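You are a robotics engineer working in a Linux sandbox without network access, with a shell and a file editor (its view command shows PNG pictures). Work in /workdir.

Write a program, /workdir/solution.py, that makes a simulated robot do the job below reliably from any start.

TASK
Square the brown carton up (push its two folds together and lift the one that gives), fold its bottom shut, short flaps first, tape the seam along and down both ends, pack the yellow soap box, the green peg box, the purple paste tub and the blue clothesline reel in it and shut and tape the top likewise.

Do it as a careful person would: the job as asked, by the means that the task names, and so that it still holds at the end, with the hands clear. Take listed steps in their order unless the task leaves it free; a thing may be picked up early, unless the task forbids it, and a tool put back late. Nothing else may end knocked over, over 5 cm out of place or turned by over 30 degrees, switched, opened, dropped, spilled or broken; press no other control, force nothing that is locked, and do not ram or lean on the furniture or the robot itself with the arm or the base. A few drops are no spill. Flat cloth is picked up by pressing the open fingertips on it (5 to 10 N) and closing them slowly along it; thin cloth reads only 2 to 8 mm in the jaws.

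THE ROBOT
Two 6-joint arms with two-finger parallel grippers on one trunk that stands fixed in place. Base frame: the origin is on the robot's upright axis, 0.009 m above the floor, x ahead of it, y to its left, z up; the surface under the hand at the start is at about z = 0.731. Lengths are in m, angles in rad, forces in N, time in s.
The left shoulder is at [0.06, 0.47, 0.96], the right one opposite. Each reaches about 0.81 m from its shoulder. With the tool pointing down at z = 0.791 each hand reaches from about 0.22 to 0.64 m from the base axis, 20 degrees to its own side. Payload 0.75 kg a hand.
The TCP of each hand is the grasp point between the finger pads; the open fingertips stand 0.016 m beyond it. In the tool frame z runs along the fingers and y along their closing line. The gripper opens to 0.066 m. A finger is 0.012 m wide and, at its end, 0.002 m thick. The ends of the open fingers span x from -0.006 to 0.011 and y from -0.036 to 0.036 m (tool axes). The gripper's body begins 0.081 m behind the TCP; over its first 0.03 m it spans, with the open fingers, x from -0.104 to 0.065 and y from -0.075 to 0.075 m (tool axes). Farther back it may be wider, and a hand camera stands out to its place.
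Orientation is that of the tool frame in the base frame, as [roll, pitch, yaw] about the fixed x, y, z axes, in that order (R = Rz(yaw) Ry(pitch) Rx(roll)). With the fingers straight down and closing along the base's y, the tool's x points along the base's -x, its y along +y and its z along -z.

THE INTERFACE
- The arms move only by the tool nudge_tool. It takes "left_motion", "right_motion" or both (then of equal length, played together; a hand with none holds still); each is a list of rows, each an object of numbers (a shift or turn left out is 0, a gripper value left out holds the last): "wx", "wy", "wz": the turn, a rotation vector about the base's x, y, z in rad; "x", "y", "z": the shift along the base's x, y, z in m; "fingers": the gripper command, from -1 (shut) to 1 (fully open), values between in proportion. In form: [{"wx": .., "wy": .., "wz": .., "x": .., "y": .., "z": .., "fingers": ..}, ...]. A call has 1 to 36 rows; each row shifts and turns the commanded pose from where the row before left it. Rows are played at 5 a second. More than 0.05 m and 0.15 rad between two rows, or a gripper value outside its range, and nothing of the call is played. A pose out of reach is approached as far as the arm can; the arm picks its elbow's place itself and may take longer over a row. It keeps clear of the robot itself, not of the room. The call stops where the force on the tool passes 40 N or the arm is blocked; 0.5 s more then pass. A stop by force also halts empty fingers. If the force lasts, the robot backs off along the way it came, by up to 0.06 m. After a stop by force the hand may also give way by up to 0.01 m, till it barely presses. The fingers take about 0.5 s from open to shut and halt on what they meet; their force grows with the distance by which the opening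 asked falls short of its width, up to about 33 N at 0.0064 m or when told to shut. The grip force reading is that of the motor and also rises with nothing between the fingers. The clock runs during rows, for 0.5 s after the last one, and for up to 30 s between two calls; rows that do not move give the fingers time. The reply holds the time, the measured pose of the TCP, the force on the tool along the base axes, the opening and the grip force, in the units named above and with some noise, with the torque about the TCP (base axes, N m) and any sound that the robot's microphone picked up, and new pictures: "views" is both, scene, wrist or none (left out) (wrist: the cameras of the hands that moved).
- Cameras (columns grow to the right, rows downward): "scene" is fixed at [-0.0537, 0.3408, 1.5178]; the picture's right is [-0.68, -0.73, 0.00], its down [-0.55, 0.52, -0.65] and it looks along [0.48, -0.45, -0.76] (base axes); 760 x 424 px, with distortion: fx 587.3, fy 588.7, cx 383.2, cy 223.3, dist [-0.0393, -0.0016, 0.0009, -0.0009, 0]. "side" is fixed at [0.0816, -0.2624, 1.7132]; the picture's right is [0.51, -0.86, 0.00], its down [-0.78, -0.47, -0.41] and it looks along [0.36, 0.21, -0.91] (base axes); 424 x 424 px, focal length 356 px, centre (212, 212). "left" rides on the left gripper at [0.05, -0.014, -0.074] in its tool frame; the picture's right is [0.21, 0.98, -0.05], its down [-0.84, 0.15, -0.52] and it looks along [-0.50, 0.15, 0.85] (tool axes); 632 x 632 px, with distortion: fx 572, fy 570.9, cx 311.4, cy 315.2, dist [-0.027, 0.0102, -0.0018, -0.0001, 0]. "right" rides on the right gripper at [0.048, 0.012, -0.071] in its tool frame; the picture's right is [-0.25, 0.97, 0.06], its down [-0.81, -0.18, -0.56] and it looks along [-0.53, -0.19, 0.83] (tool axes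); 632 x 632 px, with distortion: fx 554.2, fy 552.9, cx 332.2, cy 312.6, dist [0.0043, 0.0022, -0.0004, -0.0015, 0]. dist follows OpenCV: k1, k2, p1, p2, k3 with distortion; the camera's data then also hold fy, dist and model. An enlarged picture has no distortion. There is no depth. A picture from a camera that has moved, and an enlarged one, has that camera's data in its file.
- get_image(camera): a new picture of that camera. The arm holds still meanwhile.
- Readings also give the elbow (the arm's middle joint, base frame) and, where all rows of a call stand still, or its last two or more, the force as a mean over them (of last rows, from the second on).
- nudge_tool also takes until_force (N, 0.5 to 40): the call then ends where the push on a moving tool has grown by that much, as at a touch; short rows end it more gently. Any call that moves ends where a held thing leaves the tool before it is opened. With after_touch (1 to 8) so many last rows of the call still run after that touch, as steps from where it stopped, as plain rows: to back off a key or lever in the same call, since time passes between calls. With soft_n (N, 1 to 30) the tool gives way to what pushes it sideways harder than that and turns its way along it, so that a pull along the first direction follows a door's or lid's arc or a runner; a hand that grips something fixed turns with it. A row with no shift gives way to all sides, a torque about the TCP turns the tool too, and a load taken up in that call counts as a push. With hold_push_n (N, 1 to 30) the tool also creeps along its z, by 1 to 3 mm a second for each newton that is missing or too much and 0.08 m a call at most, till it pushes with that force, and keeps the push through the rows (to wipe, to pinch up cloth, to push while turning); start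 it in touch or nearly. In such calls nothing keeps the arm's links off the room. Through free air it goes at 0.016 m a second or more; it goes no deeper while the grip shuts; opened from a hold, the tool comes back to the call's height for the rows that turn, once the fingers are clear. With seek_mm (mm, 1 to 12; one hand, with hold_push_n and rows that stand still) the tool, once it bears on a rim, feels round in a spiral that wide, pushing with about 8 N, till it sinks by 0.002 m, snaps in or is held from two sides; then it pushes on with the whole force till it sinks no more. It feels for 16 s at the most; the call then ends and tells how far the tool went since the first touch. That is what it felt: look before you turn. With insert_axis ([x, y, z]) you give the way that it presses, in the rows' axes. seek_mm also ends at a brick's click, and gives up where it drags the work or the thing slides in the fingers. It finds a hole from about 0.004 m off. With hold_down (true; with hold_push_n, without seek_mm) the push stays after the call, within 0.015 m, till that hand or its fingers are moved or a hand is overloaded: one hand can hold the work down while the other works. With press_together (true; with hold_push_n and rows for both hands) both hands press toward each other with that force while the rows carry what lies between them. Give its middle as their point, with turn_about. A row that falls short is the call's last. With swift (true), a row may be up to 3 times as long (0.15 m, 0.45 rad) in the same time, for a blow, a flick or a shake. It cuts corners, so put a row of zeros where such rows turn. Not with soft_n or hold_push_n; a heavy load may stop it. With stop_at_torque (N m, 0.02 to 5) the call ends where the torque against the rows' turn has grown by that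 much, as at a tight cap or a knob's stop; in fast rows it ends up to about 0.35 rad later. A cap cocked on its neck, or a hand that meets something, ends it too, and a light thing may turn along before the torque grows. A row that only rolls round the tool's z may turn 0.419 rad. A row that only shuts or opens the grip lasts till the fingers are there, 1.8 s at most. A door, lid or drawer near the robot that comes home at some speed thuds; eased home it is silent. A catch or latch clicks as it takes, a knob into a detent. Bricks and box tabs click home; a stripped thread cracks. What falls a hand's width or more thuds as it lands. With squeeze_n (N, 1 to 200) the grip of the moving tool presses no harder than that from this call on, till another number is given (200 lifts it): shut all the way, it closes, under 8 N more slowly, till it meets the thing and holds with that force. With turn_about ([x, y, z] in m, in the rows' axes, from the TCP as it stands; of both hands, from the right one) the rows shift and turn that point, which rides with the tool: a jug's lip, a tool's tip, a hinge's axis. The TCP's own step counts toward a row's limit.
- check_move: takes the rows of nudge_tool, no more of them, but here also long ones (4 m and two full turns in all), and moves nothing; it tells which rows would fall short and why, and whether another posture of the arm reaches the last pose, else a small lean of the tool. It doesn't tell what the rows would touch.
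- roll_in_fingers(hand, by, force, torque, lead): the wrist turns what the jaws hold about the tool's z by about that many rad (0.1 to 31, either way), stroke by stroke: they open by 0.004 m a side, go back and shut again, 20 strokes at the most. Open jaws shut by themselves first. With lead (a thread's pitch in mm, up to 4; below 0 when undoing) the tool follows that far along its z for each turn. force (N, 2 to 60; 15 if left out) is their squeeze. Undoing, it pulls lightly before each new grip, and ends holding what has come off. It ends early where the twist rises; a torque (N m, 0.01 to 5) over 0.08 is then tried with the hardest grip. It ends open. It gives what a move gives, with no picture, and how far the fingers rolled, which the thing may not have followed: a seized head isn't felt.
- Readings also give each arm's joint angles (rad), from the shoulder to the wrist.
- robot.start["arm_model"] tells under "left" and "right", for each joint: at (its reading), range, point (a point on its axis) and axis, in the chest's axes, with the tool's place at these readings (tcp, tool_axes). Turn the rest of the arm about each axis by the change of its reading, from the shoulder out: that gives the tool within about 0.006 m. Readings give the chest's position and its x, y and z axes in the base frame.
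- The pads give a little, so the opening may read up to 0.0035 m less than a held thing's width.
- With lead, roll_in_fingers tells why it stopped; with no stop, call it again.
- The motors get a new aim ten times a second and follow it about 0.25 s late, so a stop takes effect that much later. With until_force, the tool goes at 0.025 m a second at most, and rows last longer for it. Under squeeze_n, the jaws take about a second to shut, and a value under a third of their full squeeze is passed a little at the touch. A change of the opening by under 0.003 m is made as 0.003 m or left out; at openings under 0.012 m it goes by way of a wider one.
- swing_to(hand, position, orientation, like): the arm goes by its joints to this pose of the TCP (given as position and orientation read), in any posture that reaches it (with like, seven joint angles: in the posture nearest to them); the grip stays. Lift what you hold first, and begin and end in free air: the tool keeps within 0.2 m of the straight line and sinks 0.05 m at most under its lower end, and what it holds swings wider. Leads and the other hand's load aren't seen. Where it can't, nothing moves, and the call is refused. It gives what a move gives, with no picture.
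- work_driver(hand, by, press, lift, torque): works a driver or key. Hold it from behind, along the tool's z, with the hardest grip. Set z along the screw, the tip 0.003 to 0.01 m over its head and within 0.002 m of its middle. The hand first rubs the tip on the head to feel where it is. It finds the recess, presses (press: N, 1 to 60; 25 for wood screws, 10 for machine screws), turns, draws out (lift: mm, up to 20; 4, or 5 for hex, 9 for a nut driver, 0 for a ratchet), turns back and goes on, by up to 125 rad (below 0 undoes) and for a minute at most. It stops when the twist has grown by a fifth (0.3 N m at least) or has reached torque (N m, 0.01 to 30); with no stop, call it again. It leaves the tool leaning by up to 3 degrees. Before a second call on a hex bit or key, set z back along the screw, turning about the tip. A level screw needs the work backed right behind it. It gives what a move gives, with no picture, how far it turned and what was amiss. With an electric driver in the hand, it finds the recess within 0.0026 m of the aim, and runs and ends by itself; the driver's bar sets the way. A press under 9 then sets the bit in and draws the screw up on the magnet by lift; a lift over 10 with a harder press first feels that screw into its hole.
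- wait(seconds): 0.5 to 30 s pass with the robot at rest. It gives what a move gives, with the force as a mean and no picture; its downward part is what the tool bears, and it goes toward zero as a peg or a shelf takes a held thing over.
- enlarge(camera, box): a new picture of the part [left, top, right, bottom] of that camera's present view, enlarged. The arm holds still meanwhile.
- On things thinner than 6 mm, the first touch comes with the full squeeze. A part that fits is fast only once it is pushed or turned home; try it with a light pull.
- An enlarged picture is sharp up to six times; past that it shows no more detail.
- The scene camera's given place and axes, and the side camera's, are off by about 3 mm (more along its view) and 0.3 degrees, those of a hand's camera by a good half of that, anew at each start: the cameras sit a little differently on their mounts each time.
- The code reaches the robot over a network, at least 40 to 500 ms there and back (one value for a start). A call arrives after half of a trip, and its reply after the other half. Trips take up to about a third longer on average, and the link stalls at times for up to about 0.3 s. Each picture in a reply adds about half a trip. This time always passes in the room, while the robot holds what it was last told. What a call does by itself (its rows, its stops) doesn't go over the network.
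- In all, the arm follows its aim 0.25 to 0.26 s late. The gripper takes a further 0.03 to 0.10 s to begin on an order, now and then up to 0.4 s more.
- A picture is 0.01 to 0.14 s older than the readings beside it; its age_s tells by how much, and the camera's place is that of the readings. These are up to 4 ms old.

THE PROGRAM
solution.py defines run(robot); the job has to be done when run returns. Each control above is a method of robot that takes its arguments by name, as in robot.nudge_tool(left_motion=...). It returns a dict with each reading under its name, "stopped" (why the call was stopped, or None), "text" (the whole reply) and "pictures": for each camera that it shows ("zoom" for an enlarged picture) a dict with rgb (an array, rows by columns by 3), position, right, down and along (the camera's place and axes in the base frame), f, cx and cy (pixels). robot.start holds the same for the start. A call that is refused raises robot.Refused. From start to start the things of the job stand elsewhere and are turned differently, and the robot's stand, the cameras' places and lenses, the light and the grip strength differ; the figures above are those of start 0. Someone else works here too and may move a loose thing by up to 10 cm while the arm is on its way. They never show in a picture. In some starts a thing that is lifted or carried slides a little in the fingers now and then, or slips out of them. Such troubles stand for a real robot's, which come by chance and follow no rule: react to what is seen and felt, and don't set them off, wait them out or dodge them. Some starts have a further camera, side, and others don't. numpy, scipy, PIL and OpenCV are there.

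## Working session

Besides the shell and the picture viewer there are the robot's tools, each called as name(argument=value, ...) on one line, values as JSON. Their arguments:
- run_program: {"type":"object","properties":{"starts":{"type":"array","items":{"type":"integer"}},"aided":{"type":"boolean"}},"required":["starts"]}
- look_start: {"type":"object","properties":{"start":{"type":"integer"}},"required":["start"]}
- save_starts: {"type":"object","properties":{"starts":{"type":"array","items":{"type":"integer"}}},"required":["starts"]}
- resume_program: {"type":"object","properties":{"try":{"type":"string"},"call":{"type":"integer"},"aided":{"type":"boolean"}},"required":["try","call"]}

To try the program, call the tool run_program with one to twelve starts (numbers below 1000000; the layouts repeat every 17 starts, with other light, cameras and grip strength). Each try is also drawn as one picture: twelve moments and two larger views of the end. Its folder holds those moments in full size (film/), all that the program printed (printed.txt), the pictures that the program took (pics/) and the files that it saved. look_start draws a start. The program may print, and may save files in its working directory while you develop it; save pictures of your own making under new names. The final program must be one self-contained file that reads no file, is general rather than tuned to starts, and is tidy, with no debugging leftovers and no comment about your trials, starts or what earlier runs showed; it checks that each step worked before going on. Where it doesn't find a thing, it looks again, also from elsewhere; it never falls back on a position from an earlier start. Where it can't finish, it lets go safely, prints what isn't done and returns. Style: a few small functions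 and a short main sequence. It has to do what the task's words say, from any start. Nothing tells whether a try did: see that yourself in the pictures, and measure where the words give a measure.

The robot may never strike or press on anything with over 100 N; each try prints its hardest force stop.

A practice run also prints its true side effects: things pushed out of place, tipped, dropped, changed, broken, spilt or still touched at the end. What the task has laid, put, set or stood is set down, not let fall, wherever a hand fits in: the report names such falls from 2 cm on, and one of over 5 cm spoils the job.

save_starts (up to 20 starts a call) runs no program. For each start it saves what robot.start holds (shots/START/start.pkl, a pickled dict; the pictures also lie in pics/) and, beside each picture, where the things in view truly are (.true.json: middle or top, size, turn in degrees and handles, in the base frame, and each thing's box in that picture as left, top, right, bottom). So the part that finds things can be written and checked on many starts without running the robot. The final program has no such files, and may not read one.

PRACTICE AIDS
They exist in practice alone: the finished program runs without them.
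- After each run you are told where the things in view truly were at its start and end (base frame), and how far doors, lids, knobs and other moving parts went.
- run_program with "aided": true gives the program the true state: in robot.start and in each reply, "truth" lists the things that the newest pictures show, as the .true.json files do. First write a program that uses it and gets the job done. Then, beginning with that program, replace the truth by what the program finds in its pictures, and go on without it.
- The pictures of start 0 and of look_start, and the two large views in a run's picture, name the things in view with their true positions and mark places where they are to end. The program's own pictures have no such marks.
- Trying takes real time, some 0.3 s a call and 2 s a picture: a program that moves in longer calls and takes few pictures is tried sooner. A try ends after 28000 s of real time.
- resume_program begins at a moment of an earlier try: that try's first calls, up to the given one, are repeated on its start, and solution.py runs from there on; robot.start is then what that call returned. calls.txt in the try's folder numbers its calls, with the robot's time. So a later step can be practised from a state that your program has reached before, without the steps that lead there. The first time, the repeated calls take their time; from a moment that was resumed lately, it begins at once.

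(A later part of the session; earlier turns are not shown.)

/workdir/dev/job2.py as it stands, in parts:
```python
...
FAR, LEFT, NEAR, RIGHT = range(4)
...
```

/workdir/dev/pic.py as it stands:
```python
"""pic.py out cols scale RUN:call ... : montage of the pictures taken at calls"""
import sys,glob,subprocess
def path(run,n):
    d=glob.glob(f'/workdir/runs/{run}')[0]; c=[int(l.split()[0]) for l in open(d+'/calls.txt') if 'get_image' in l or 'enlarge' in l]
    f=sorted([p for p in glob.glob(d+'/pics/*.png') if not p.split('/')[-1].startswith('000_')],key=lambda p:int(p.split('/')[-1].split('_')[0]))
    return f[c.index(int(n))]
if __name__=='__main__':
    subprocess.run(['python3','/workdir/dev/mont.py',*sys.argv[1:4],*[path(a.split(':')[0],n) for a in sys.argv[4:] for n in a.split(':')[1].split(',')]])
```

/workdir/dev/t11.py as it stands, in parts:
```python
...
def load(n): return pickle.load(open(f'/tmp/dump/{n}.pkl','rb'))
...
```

run_program(starts=[17,21,23,25], aided=true)

```text
start 17: the program ran to its end; ended at 365 s after 315 calls; force stops 0; side effects: none; picture: runs/090_start17/film.png
truly, at the start (base frame, m): brown carton middle [0.299, -0.134, 0.732], turned -88.0 degrees; yellow soap box middle [0.591, 0.132, 0.758], turned -82.0 degrees; brown carton inside top [0.255, -0.135, 0.819], turned -88.0 degrees; green peg box middle [0.493, 0.149, 0.76], turned -43.0 degrees; purple paste tub middle [0.4, 0.078, 0.762], turned 71.0 degrees; blue clothesline reel middle [0.38, 0.152, 0.761], turned 101.0 degrees; brown carton back top flap middle [0.398, -0.301, 0.742], turned to 0.0 degrees (shut 90.0, open 0.0); brown carton back wall middle [0.304, -0.304, 0.742], turned to 178.0 degrees (shut 90.0, open 0.0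); brown carton front top flap middle [0.393, -0.132, 0.732], turned to 0.0 degrees (shut 90.0, open 0.0); brown carton left top flap middle [0.388, -0.097, 0.739], turned to 0.0 degrees (shut 90.0, open 0.0); brown carton left wall middle [0.299, -0.099, 0.739], turned to 2.0 degrees (shut 90.0, open 0.0); brown carton back bottom flap middle [0.21, -0.307, 0.742], turned to 0.0 degrees (shut 90.0, open 0.0); brown carton front bottom flap middle [0.206, -0.137, 0.732], turned to 0.0 degrees (shut 90.0, open 0.0); brown carton left bottom flap middle [0.209, -0.102, 0.739], turned to 0.0 degrees (shut 90.0, open 0.0); carton leaflet middle [0.676, -0.295, 0.863], turned -95.0 degrees; red tape gun middle [0.366, -0.573, 0.76], turned 55.0 degrees
truly, at the end (base frame, m): yellow soap box middle [0.591, 0.134, 0.758], turned -83.0 degrees; brown carton inside top [0.256, -0.108, 0.819], turned -91.0 degrees; green peg box middle [0.494, 0.153, 0.76], turned -45.0 degrees; purple paste tub middle [0.4, 0.083, 0.762], turned 70.0 degrees; blue clothesline reel middle [0.381, 0.157, 0.761], turned 100.0 degrees; brown carton left wall middle [0.302, -0.073, 0.739], turned to 2.0 degrees (shut 90.0, open 0.0); brown carton right wall middle [0.297, -0.314, 0.735], turned to 2.0 degrees (shut 90.0, open 0.0); brown carton left top flap middle [0.391, -0.075, 0.739], turned to 0.1 degrees (shut 90.0, open 0.0); brown carton left bottom flap middle [0.212, -0.072, 0.74], turned to -0.6 degrees (shut 90.0, open 0.0); brown carton back wall middle [0.298, -0.278, 0.742], turned to 178.0 degrees (shut 90.0, open 0.0); red tape gun middle [0.366, -0.573, 0.76], turned 55.0 degrees; brown carton front top flap middle [0.395, -0.11, 0.732], turned to 0.1 degrees (shut 90.0,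 open 0.0); brown carton back bottom flap middle [0.204, -0.277, 0.742], turned to 0.3 degrees (shut 90.0, open 0.0); brown carton front bottom flap middle [0.207, -0.107, 0.733], turned to 0.6 degrees (shut 90.0, open 0.0); brown carton back top flap middle [0.391, -0.28, 0.743], turned to -0.6 degrees (shut 90.0, open 0.0); goods board middle [0.487, 0.126, 0.736], turned 99.0 degrees
truly, parts that move: brown carton back top flap turns from 90 (shut) to 0 (open) degrees: 0 at the start, -1 to 0.4 on the way, -0.6 at the end; brown carton back wall turns from 90 (shut) to 0 (open) degrees: 178 at the start, 168 to 178 on the way, 178 at the end; brown carton front top flap turns from 90 (shut) to 0 (open) degrees: 0 at the start, 0 to 0.6 on the way, 0.1 at the end; brown carton left top flap turns from 90 (shut) to 0 (open) degrees: 0 at the start, -0.8 to 0.1 on the way, 0.1 at the end; brown carton left wall turns from 90 (shut) to 0 (open) degrees: 2 at the start, 2 to 12 on the way, 2 at the end; brown carton back bottom flap turns from 90 (shut) to 0 (open) degrees: 0 at the start, -0.4 to 4.4 on the way, 0.3 at the end; brown carton front bottom flap turns from 90 (shut) to 0 (open) degrees: 0 at the start, 0 to 1.4 on the way, 0.6 at the end; brown carton left bottom flap turns from 90 (shut) to 0 (open) degrees: 0 at the start, -1.2 to 0.2 on the way, -0.6 at the end

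start 21: the program ran to its end; ended at 363 s after 321 calls; force stops 0; side effects: none; picture: runs/090_start21/film.png
truly, at the start (base frame, m): brown carton middle [0.425, -0.099, 0.738], turned -49.0 degrees; yellow soap box middle [0.351, 0.234, 0.766], turned 105.0 degrees; brown carton inside top [0.391, -0.128, 0.825], turned -49.0 degrees; green peg box middle [0.462, 0.274, 0.768], turned -63.0 degrees; purple paste tub middle [0.319, 0.146, 0.768], turned 121.0 degrees; blue clothesline reel middle [0.262, 0.195, 0.767], turned 159.0 degrees; goods board middle [0.37, 0.233, 0.742], turned 131.0 degrees; brown carton left bottom flap middle [0.334, -0.131, 0.745], turned to 0.0 degrees (shut 90.0, open 0.0); brown carton front bottom flap middle [0.354, -0.16, 0.738], turned to 0.0 degrees (shut 90.0, open 0.0); brown carton left wall middle [0.402, -0.072, 0.745], turned to 2.0 degrees (shut 90.0, open 0.0); brown carton left top flap middle [0.47, -0.014, 0.745], turned to 0.0 degrees (shut 90.0, open 0.0); brown carton back bottom flap middle [0.464, -0.289, 0.748], turned to 0.0 degrees (shut 90.0, open 0.0); brown carton front top flap middle [0.496, -0.038, 0.738], turned to 0.0 degrees (shut 90.0, open 0.0); brown carton back wall middle [0.536, -0.228, 0.748], turned to 178.0 degrees (shut 90.0, open 0.0); brown carton back top flap middle [0.607, -0.166, 0.748], turned to 0.0 degrees (shut 90.0, open 0.0); carton leaflet middle [0.723, 0.054, 0.869], turned -50.0 degrees
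truly, at the end (base frame, m): brown carton middle [0.345, -0.003, 0.738], turned -50.0 degrees; yellow soap box middle [0.333, 0.279, 0.766], turned 100.0 degrees; brown carton inside top [0.311, -0.032, 0.825], turned -50.0 degrees; green peg box middle [0.448, 0.307, 0.768], turned -69.0 degrees; purple paste tub middle [0.293, 0.193, 0.768], turned 116.0 degrees; blue clothesline reel middle [0.241, 0.247, 0.767], turned 153.0 degrees; brown carton left wall middle [0.322, 0.024, 0.745], turned to 2.0 degrees (shut 90.0, open 0.0); brown carton left top flap middle [0.391, 0.081, 0.745], turned to 0.1 degrees (shut 90.0, open 0.0); brown carton left bottom flap middle [0.253, -0.034, 0.745], turned to 0.1 degrees (shut 90.0, open 0.0); brown carton front top flap middle [0.417, 0.057, 0.738], turned to 0.0 degrees (shut 90.0, open 0.0); brown carton front bottom flap middle [0.273, -0.064, 0.738], turned to 0.0 degrees (shut 90.0, open 0.0); brown carton right wall middle [0.477, -0.161, 0.741], turned to 2.0 degrees (shut 90.0, open 0.0); brown carton right top flap middle [0.545, -0.103, 0.741], turned to -0.1 degrees (shut 90.0, open 0.0); brown carton back wall middle [0.454, -0.134, 0.748], turned to 178.0 degrees (shut 90.0, open 0.0); red tape gun middle [0.736, -0.406, 0.765], turned 31.0 degrees; brown carton back bottom flap middle [0.382, -0.194, 0.748], turned to 0.3 degrees (shut 90.0, open 0.0)
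truly, parts that move: brown carton left bottom flap turns from 90 (shut) to 0 (open) degrees: 0 at the start, 0 to 0.4 on the way, 0.1 at the end; brown carton front bottom flap turns from 90 (shut) to 0 (open) degrees: 0 at the start, 0 to 0.2 on the way, 0 at the end; brown carton left wall turns from 90 (shut) to 0 (open) degrees: 2 at the start, 2 to 14.1 on the way, 2 at the end; brown carton left top flap turns from 90 (shut) to 0 (open) degrees: 0 at the start, 0 to 0.4 on the way, 0.1 at the end; brown carton back bottom flap turns from 90 (shut) to 0 (open) degrees: 0 at the start, 0 to 0.4 on the way, 0.3 at the end; brown carton front top flap turns from 90 (shut) to 0 (open) degrees: 0 at the start, -0.1 to 0 on the way, 0 at the end; brown carton back wall turns from 90 (shut) to 0 (open) degrees: 178 at the start, 165.9 to 178 on the way, 178 at the end; brown carton back top flap turns from 90 (shut) to 0 (open) degrees: 0 at the start, 0 to 0.4 on the way, 0.4 at the end

start 23: the program ran to its end; ended at 436 s after 317 calls; force stops 0; side effects: none; picture: runs/090_start23/film.png
truly, at the start (base frame, m): brown carton middle [0.413, 0.004, 0.74], turned -94.0 degrees; yellow soap box middle [0.679, 0.199, 0.767], turned 80.0 degrees; brown carton inside top [0.368, 0.007, 0.827], turned -94.0 degrees; green peg box middle [0.605, 0.246, 0.769], turned -109.0 degrees; purple paste tub middle [0.51, 0.189, 0.768], turned 122.0 degrees; blue clothesline reel middle [0.516, 0.292, 0.769], turned -163.0 degrees; brown carton front bottom flap middle [0.319, 0.01, 0.74], turned to -0.1 degrees (shut 90.0, open 0.0); brown carton left bottom flap middle [0.326, 0.045, 0.747], turned to 0.1 degrees (shut 90.0, open 0.0);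 brown carton left wall middle [0.415, 0.039, 0.747], turned to 2.0 degrees (shut 90.0, open 0.0); brown carton back bottom flap middle [0.307, -0.159, 0.75], turned to 0.1 degrees (shut 90.0, open 0.0); brown carton back wall middle [0.401, -0.166, 0.75], turned to 178.0 degrees (shut 90.0, open 0.0); brown carton right bottom flap middle [0.308, -0.194, 0.743], turned to -0.1 degrees (shut 90.0, open 0.0); brown carton right wall middle [0.398, -0.201, 0.743], turned to 2.0 degrees (shut 90.0, open 0.0); brown carton front top flap middle [0.506, -0.003, 0.74], turned to -0.1 degrees (shut 90.0, open 0.0); brown carton left top flap middle [0.505, 0.032, 0.747], turned to 0.1 degrees (shut 90.0, open 0.0); brown carton back top flap middle [0.494, -0.172, 0.75], turned to 0.1 degrees (shut 90.0, open 0.0)
truly, at the end (base frame, m): brown carton middle [0.412, 0.032, 0.74], turned -84.0 degrees; yellow soap box middle [0.679, 0.203, 0.767], turned 78.0 degrees; brown carton inside top [0.367, 0.028, 0.827], turned -84.0 degrees; green peg box middle [0.607, 0.252, 0.769], turned -111.0 degrees; purple paste tub middle [0.51, 0.198, 0.768], turned 120.0 degrees; blue clothesline reel middle [0.519, 0.301, 0.769], turned -164.0 degrees; brown carton left wall middle [0.408, 0.067, 0.747], turned to 2.0 degrees (shut 90.0, open 0.0); brown carton right wall middle [0.432, -0.172, 0.743], turned to 2.0 degrees (shut 90.0, open 0.0); brown carton left top flap middle [0.498, 0.076, 0.747], turned to -0.1 degrees (shut 90.0, open 0.0); brown carton left bottom flap middle [0.319, 0.059, 0.747], turned to 0.2 degrees (shut 90.0, open 0.0); brown carton back wall middle [0.428, -0.137, 0.75], turned to 178.0 degrees (shut 90.0, open 0.0); brown carton right bottom flap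 middle [0.342, -0.18, 0.743], turned to 0.0 degrees (shut 90.0, open 0.0); brown carton back top flap middle [0.522, -0.127, 0.75], turned to 0.4 degrees (shut 90.0, open 0.0); brown carton front bottom flap middle [0.318, 0.023, 0.74], turned to 0.1 degrees (shut 90.0, open 0.0); brown carton front top flap middle [0.505, 0.042, 0.74], turned to 0.0 degrees (shut 90.0, open 0.0); brown carton back bottom flap middle [0.335, -0.146, 0.75], turned to 0.0 degrees (shut 90.0, open 0.0)
truly, parts that move: brown carton front bottom flap turns from 90 (shut) to 0 (open) degrees: -0.1 at the start, -0.1 to 0.1 on the way, 0.1 at the end; brown carton left bottom flap turns from 90 (shut) to 0 (open) degrees: 0.1 at the start, -0 to 0.4 on the way, 0.2 at the end; brown carton left wall turns from 90 (shut) to 0 (open) degrees: 2 at the start, 1.9 to 14.5 on the way, 2 at the end; brown carton back bottom flap turns from 90 (shut) to 0 (open) degrees: 0.1 at the start, 0 to 0.4 on the way, 0 at the end; brown carton back wall turns from 90 (shut) to 0 (open) degrees: 178 at the start, 165.5 to 178.1 on the way, 178 at the end; brown carton right bottom flap turns from 90 (shut) to 0 (open) degrees: -0.1 at the start, -0.1 to 0.1 on the way, 0 at the end; brown carton right wall turns from 90 (shut) to 0 (open) degrees: 2 at the start, 1.9 to 14.5 on the way, 2 at the end; brown carton front top flap turns from 90 (shut) to 0 (open) degrees: -0.1 at the start, -0.1 to 0.3 on the way, 0 at the end

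start 25: the program ran to its end; ended at 446 s after 337 calls; force stops 9, the hardest at 46 N; side effects: parcel board was pushed out of place; picture: runs/090_start25/film.png
truly, at the start (base frame, m): brown carton middle [0.357, -0.05, 0.742], turned -83.0 degrees; yellow soap box middle [0.432, 0.212, 0.769], turned 99.0 degrees; brown carton inside top [0.313, -0.055, 0.829], turned -83.0 degrees; green peg box middle [0.508, 0.22, 0.771], turned -67.0 degrees; purple paste tub middle [0.353, 0.178, 0.771], turned 96.0 degrees; blue clothesline reel middle [0.348, 0.305, 0.77], turned 179.0 degrees; goods board middle [0.438, 0.227, 0.746], turned 84.0 degrees; brown carton left wall middle [0.353, -0.015, 0.749], turned to 2.0 degrees (shut 90.0, open 0.0); brown carton left bottom flap middle [0.264, -0.026, 0.749], turned to 0.0 degrees (shut 90.0, open 0.0); brown carton front bottom flap middle [0.264, -0.061, 0.742], turned to 0.0 degrees (shut 90.0, open 0.0); brown carton back wall middle [0.377, -0.218, 0.752], turned to 178.0 degrees (shut 90.0, open 0.0); brown carton left top flap middle [0.442, -0.004, 0.749], turned to 0.0 degrees (shut 90.0, open 0.0); brown carton front top flap middle [0.45, -0.039, 0.742], turned to 0.0 degrees (shut 90.0, open 0.0); brown carton back bottom flap middle [0.284, -0.23, 0.752], turned to 0.0 degrees (shut 90.0, open 0.0); brown carton back top flap middle [0.47, -0.207, 0.752], turned to 0.0 degrees (shut 90.0, open 0.0); carton leaflet middle [0.714, 0.027, 0.873], turned -84.0 degrees
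truly, at the end (base frame, m): brown carton middle [0.386, 0.075, 0.742], turned -88.0 degrees; yellow soap box middle [0.434, 0.264, 0.769], turned 109.0 degrees; brown carton inside top [0.342, 0.073, 0.829], turned -88.0 degrees; green peg box middle [0.506, 0.293, 0.771], turned -60.0 degrees; purple paste tub middle [0.332, 0.258, 0.771], turned 79.0 degrees; blue clothesline reel middle [0.336, 0.358, 0.77], turned -174.0 degrees; goods board middle [0.435, 0.293, 0.746], turned 91.0 degrees; brown carton left wall middle [0.385, 0.11, 0.749], turned to 2.0 degrees (shut 90.0, open 0.0); brown carton right wall middle [0.392, -0.131, 0.745], turned to 2.0 degrees (shut 90.0, open 0.0); brown carton left top flap middle [0.475, 0.112, 0.749], turned to 0.3 degrees (shut 90.0, open 0.0); brown carton left bottom flap middle [0.295, 0.107, 0.749], turned to 0.3 degrees (shut 90.0, open 0.0); brown carton back wall middle [0.391, -0.095, 0.752], turned to 178.0 degrees (shut 90.0, open 0.0); brown carton front top flap middle [0.48, 0.077, 0.742], turned to -0.0 degrees (shut 90.0, open 0.0); brown carton front bottom flap middle [0.292, 0.072, 0.742], turned to 0.0 degrees (shut 90.0, open 0.0); brown carton back bottom flap middle [0.297, -0.098, 0.752], turned to 0.4 degrees (shut 90.0, open 0.0); brown carton back top flap middle [0.485, -0.093, 0.752], turned to 0.4 degrees (shut 90.0, open 0.0)
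truly, parts that move: brown carton left wall turns from 90 (shut) to 0 (open) degrees: 2 at the start, 2 to 14.6 on the way, 2 at the end; brown carton left bottom flap turns from 90 (shut) to 0 (open) degrees: 0 at the start, 0 to 0.4 on the way, 0.3 at the end; brown carton front bottom flap turns from 90 (shut) to 0 (open) degrees: 0 at the start, -0.1 to 0 on the way, 0 at the end; brown carton back wall turns from 90 (shut) to 0 (open) degrees: 178 at the start, 165.4 to 178 on the way, 178 at the end; brown carton left top flap turns from 90 (shut) to 0 (open) degrees: 0 at the start, 0 to 0.4 on the way, 0.3 at the end; brown carton front top flap turns from 90 (shut) to 0 (open) degrees: 0 at the start, -0.1 to 0 on the way, -0 at the end; brown carton back bottom flap turns from 90 (shut) to 0 (open) degrees: 0 at the start, 0 to 0.4 on the way, 0.4 at the end; brown carton back top flap turns from 90 (shut) to 0 (open) degrees: 0 at the start, 0 to 0.4 on the way, 0.4 at the end
```

```bash
cd /workdir; for s in 17 21 23 25; do echo "-- $s"; grep -h "^T" runs/090_start$s/log.txt | cut -d' ' -f3- | sed 's/-0\b/0/g; s/\.0 / /'; done
```

```text
-- 17
70 74 3 (2 3 3 4 3) 2/0 (3 6 -2) (4 3 2) 2/5 2/5 2/5
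70 74 6.5 (3 2 3 4 3) 2/0 (1 6 -2) (1 2 2) 2/6 2/6 2/6
70 74 10 (3 4 3 4 0) 2/0 (1 4 -3) (3 -1 0) 2/5 4/5 9/3
70 60 3 (3 1 3 2 2) 2/0 (2 2 0) (1 -1 1) 2/6 2/6
70 60 6.5 (3 2 4 2 1) 2/0 (2 3 -2) (0 1 -1) 2/5 12/1
70 60 10 (3 3 4 3 1) 2/0 (5 4 -1) (1 0 0) 2/-1 2/-2
70 60 13.5 (3 4 3 3 1) 2/0 (8 11 -3) (0 -7 -1) 2/0 2/0
56 74 3 (0 3 1 4 3) 2/0 (0 2 -2) (4 2 3) 2/5 2/5 2/5
56 74 6.5 (0 4 2 4 3) 2/0 (-2 2 -2) (2 2 3) 2/5 2/5 2/5
56 74 10 (0 3 2 4 1) 2/0 (1 4 -3) (0 1 0) 2/5 2/0 2/0
56 60 3 (1 2 1 2 2) 2/0 (0 2 -1) (0 2 1) 2/6 2/6
56 60 6.5 (1 2 0 2 0) 2/0 (1 4 -3) (-2 -2 -2) 2/5 5/4
56 60 10 (1 2 1 2 -1) 2/0 (1 4 -2) (-1 0 -4) 2/0 2/0
56 60 13.5 (1 2 1 4 0) 2/0 (1 10 -5) (4 -7 -3) 2/0 2/0
-- 21
70 74 3 (5 -2 5 -1 3) 2/0 (1 5 -3) (2 2 1) 2/5 2/5 2/5
70 74 6.5 (5 -2 5 -2 5) 2/0 (1 -1 -1) (1 -3 5) 2/5 2/6 2/6
70 74 10 (5 -1 4 -2 7) 2/0 (0 -2 -1) (0 -5 5) 2/5 2/6 2/6
70 60 3 (5 -2 5 -1 2) 2/0 (1 3 -3) (1 -2 3) 2/5 2/5
70 60 6.5 (4 -2 5 -1 5) 2/0 (0 0 -2) (3 -4 5) 2/5 2/5
70 60 10 (4 0 5 0 7) 2/0 (0 -2 -1) (3 -7 6) 2/5 2/5
70 60 13.5 (5 1 5 0 3) 2/0 (-3 -1 -1) (2 -5 5) 2/5 14/0
56 74 3 (2 0 2 1 2) 2/0 (4 5 -4) (1 -3 2) 2/4 2/5 2/5
56 74 6.5 (3 1 3 1 6) 2/0 (-3 7 -7) (4 -1 5) 2/5 2/6 2/6
56 74 10 (2 1 3 1 9) 2/0 (0 6 -6) (3 -2 5) 2/5 2/6 2/6
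56 60 3 (2 0 2 1 2) 2/0 (0 9 -8) (3 1 2) 2/4 2/4
56 60 6.5 (-5 0 -5 1 6) 2/0 (-1 9 -4) (-1 -28 6) 2/0 2/0
56 60 10 (-5 1 -4 1 8) 2/0 (-2 8 -3) (-2 -32 8) 2/0 2/0
56 60 13.5 (-5 1 -5 0 8) 2/0 (-1 8 -4) (-2 -31 6) 2/0 2/0
-- 23
70 74 3 (1 3 1 3 3) 2/0 (2 -1 0) (0 -3 -2) 2/4 2/5 2/5
70 74 6.5 (0 2 0 2 3) 2/0 (3 -1 0) (0 -5 -3) 2/4 2/5 2/5
70 74 10 (1 2 1 2 2) 2/0 (2 -2 0) (3 -16 -6) 2/0 2/0 2/0
70 60 3 (1 2 1 2 2) 2/0 (3 -2 0) (3 -5 -2) 2/5 2/5
70 60 6.5 (0 2 1 2 4) 2/0 (2 -3 0) (4 -6 1) 2/5 2/5
70 60 10 (1 2 1 2 2) 2/0 (2 -3 0) (-2 -6 -4) 2/0 2/0
70 60 13.5 (1 2 1 2 1) 2/0 (10 6 0) (6 -16 -2) 2/0 2/0
56 74 3 (-2 3 -1 3 3) 2/0 (1 -4 -1) (1 -3 -1) 2/5 2/5 2/5
56 74 6.5 (-1 2 -1 3 5) 2/0 (0 -3 -1) (1 -3 2) 2/5 2/5 2/5
56 74 10 (-1 3 -2 3 3) 2/0 (2 -3 0) (0 -3 -1) 2/4 2/5 7/3
56 60 3 (-1 2 -1 2 3) 2/0 (2 -3 0) (0 -4 -1) 2/5 2/5
56 60 6.5 (-1 2 -1 3 5) 2/0 (3 -1 0) (4 -1 4) 2/5 2/5
56 60 10 (-1 2 -1 3 3) 2/0 (2 -3 0) (3 -3 1) 2/4 14/0
56 60 13.5 (-1 2 -1 2 2) 2/0 (10 7 -1) (7 -18 -2) 2/0 2/0
-- 25
70 74 3 (2 2 3 2 3) 2/0 (2 4 -2) (5 2 2) 2/6 2/6 2/6
70 74 6.5 (2 1 2 1 4) 2/1 (0 2 -1) (4 0 3) 2/6 2/6 2/6
70 74 10 (2 1 3 1 2) 2/0 (-1 2 -2) (2 0 1) 2/5 3/5 15/0
70 60 3 (2 2 2 2 3) 2/0 (0 2 -1) (5 0 3) 2/6 2/6
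70 60 6.5 (2 2 2 1 3) 2/1 (0 1 -1) (2 -2 1) 2/6 2/6
70 60 10 (-5 1 -4 1 2) 2/0 (2 3 0) (0 0 1) 2/6 2/6
70 60 13.5 (-5 1 -5 2 2) 2/0 (7 7 0) (4 -17 -2) 2/0 2/0
56 74 3 (-22 1 -20 1 3) 2/0 (7 11 -3) (4 -11 -1) 2/6 2/0 2/0
56 74 6.5 (-20 1 -18 1 4) 2/0 (5 8 -2) (3 -8 -1) 2/6 2/6 2/6
56 74 10 (-13 2 -13 2 2) 2/1 (6 8 0) (2 -8 -3) 2/5 2/0 2/0
56 60 3 (-12 1 -11 1 3) 2/1 (8 8 -2) (1 -8 -3) 2/6 2/6
56 60 6.5 (0 0 0 0 1) 2/1 (0 0 0) (0 0 0) 2/0 2/0
56 60 10 (0 0 0 0 1) 2/0 (0 0 0) (0 0 0) 2/0 2/0
56 60 13.5 (0 0 0 0 1) 2/0 (0 0 0) (0 0 0) 2/0 2/0
```

```bash
cd /workdir/dev
python3 pic.py /tmp/m.jpg 4 .45 088_start20:998,999,1026,1034,1046,1070,1071,1072; cat > t24.py <<'E'
from log import *
L=pickle.load(open('layouts.pkl','rb')); print(type(L), type(L[0]), list(L[0])[:12] if isinstance(L[0],dict) else '')
E
python3 t24.py; cat fake.py t6.py | cut -c1-220
```

```text
<class 'dict'> <class 'dict'> ['brown carton', 'yellow soap box', 'brown carton inside', 'green peg box', 'purple paste tub', 'blue clothesline reel', 'brown carton back top flap', 'brown carton back wall', 'brown carton front top flap', 'brown carton left top flap', 'brown carton left wall', 'brown carton back bottom flap']
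"""kinematic stand-in for the robot, and a Bench that knows the truth"""
from log import *
class Fake:
    class Refused(Exception): pass
    def __init__(s,n):
        s.n=n; s.start=pickle.load(open(f'/workdir/shots/{n}/start.pkl','rb')); s.a={h:Arm(h) for h in HANDS}
        for h,a in s.a.items(): q=np.delete(s.start[h+'_joint angles'],2)*a.signs; a.q=q-a.droop(q); a.sent=a.tool()
        s.r=dict(s.start,text='',stopped=None)
GUNS={1:(302,101,55),2:(347,110,-28),3:(318,108,42),6:(327,143,-30),8:(315,132,0),9:(350,165,-55),10:(350,170,0),14:(320,88,20),15:(333,128,45),16:(325,132,-3)}
class Dry(Log):
    def __init__(s,robot):
        Log.__init__(s,robot); n=robot.n%17; T=pickle.load(open('/workdir/dev/layouts.pkl','rb'))[n]; c=T['brown carton']; s.table=zt=c['foot_top_z'][0]
        F=pose((*c['centre'][:2],zt),rot(Z,c['yaw']+90)); at=lambda t,z,turn=0: pose((*t['centre'][:2],z),rot(Z,t['yaw']+turn))
        add=lambda *a: s.things.update({a[0]:Thing(*a)})
        add('carton',carton_shape,F@pose((-.0505,-.085,.007),rot(Y,-90)),(-88,0,0,0,0,0))
        t=T.get('goods board',dict(centre=(.53,.18),yaw=85,size=(.19,.28))); add('board',board_shape,at(t,zt,90),t['size'][1::-1])
        t=T.get('carton leaflet'); add('leaflet',leaflet_shape,at(t,zt,(t['yaw']+180)%180-90-t['yaw'])@pose(-.0965*X) if t else F@pose((.21,-.08,0)))
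        t=T.get('red tape gun')
        if t: add('gun',gun_shape,pose(t['handles'][0],rot(Z,t['yaw'])))
        else: u,v,a=GUNS[n]; add('gun',gun_shape,pose((.05+(263-v)/333,(155-u)/333,zt+.029),rot(Z,a))@pose((-.125,-.025,0)))
        for k,(shape,size) in GOODS.items():
            t=T.get(NAMES[k]) or dict(centre=place(s.things['board'].T,(-.1,.05,0)),yaw=0,size=size); add(k,shape,at(t,zt+.012),t['size'][-len(size):])
        s.walls=[block(F,(-1,-1.2,-1),(1,min(-.74,place(inv(F),s.things['gun'].corners())[:,1].min()-.15),2))]
        s.edge=cv2.convexHull(np.float32(np.vstack([t.corners() for t in s.things.values()]+[place(F,[(0,-.8,0),(.5,-.8,0),(.5,.3,0),(-.13,.3,0)])])[:,:2]))
    def joints(s,h): return Log.joints(s,h) if s.arms[h].q is None else s.arms[h].q
    def width(s,h): return s.arms[h].opening or (.022 if s.tool(h)[1,3]<-.35 else .052)
    def call(s,name,**k): s.heard='rip'; return s.robot.r
    def views(s,t,*a):
        for h in s.things.values():
            if h.hand: h.T=s.measured(h.hand)@inv(h.grip)
        return []
    def look(s,*a,**k): return 0
    def find(s,*a,**k): pass
    def note(s,*a): pass
    def inside(s,*a): pass
    def roller(s,*a): pass
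    def show(s,*a): pass
Thing.fit=lambda *a,**k: 1
import job2; job2.check_tape=lambda b: b.watch('right',b.things['carton'])
Thing.search=lambda *a,**k: 1
Thing.fit=lambda t,*a,**k: (len(a)>3 and a[3](NONE)) or 1-(abs(t.form[0])/999 if len(t.form) else 0)
from fake import *
from job3 import *
import sys,traceback,time
for n in map(int,sys.argv[1:]):
    b=Dry(Fake(n)); t=time.time(); print(n,end='')
    try:
        for _,f in STEPS[1:]: f(b)
    except Failed as e: print('FAILED',e,[f'{f.name}:{f.lineno}' for f in traceback.extract_tb(e.__traceback__)[1:]])
    print('   ',round(time.time()-t),'s')
```

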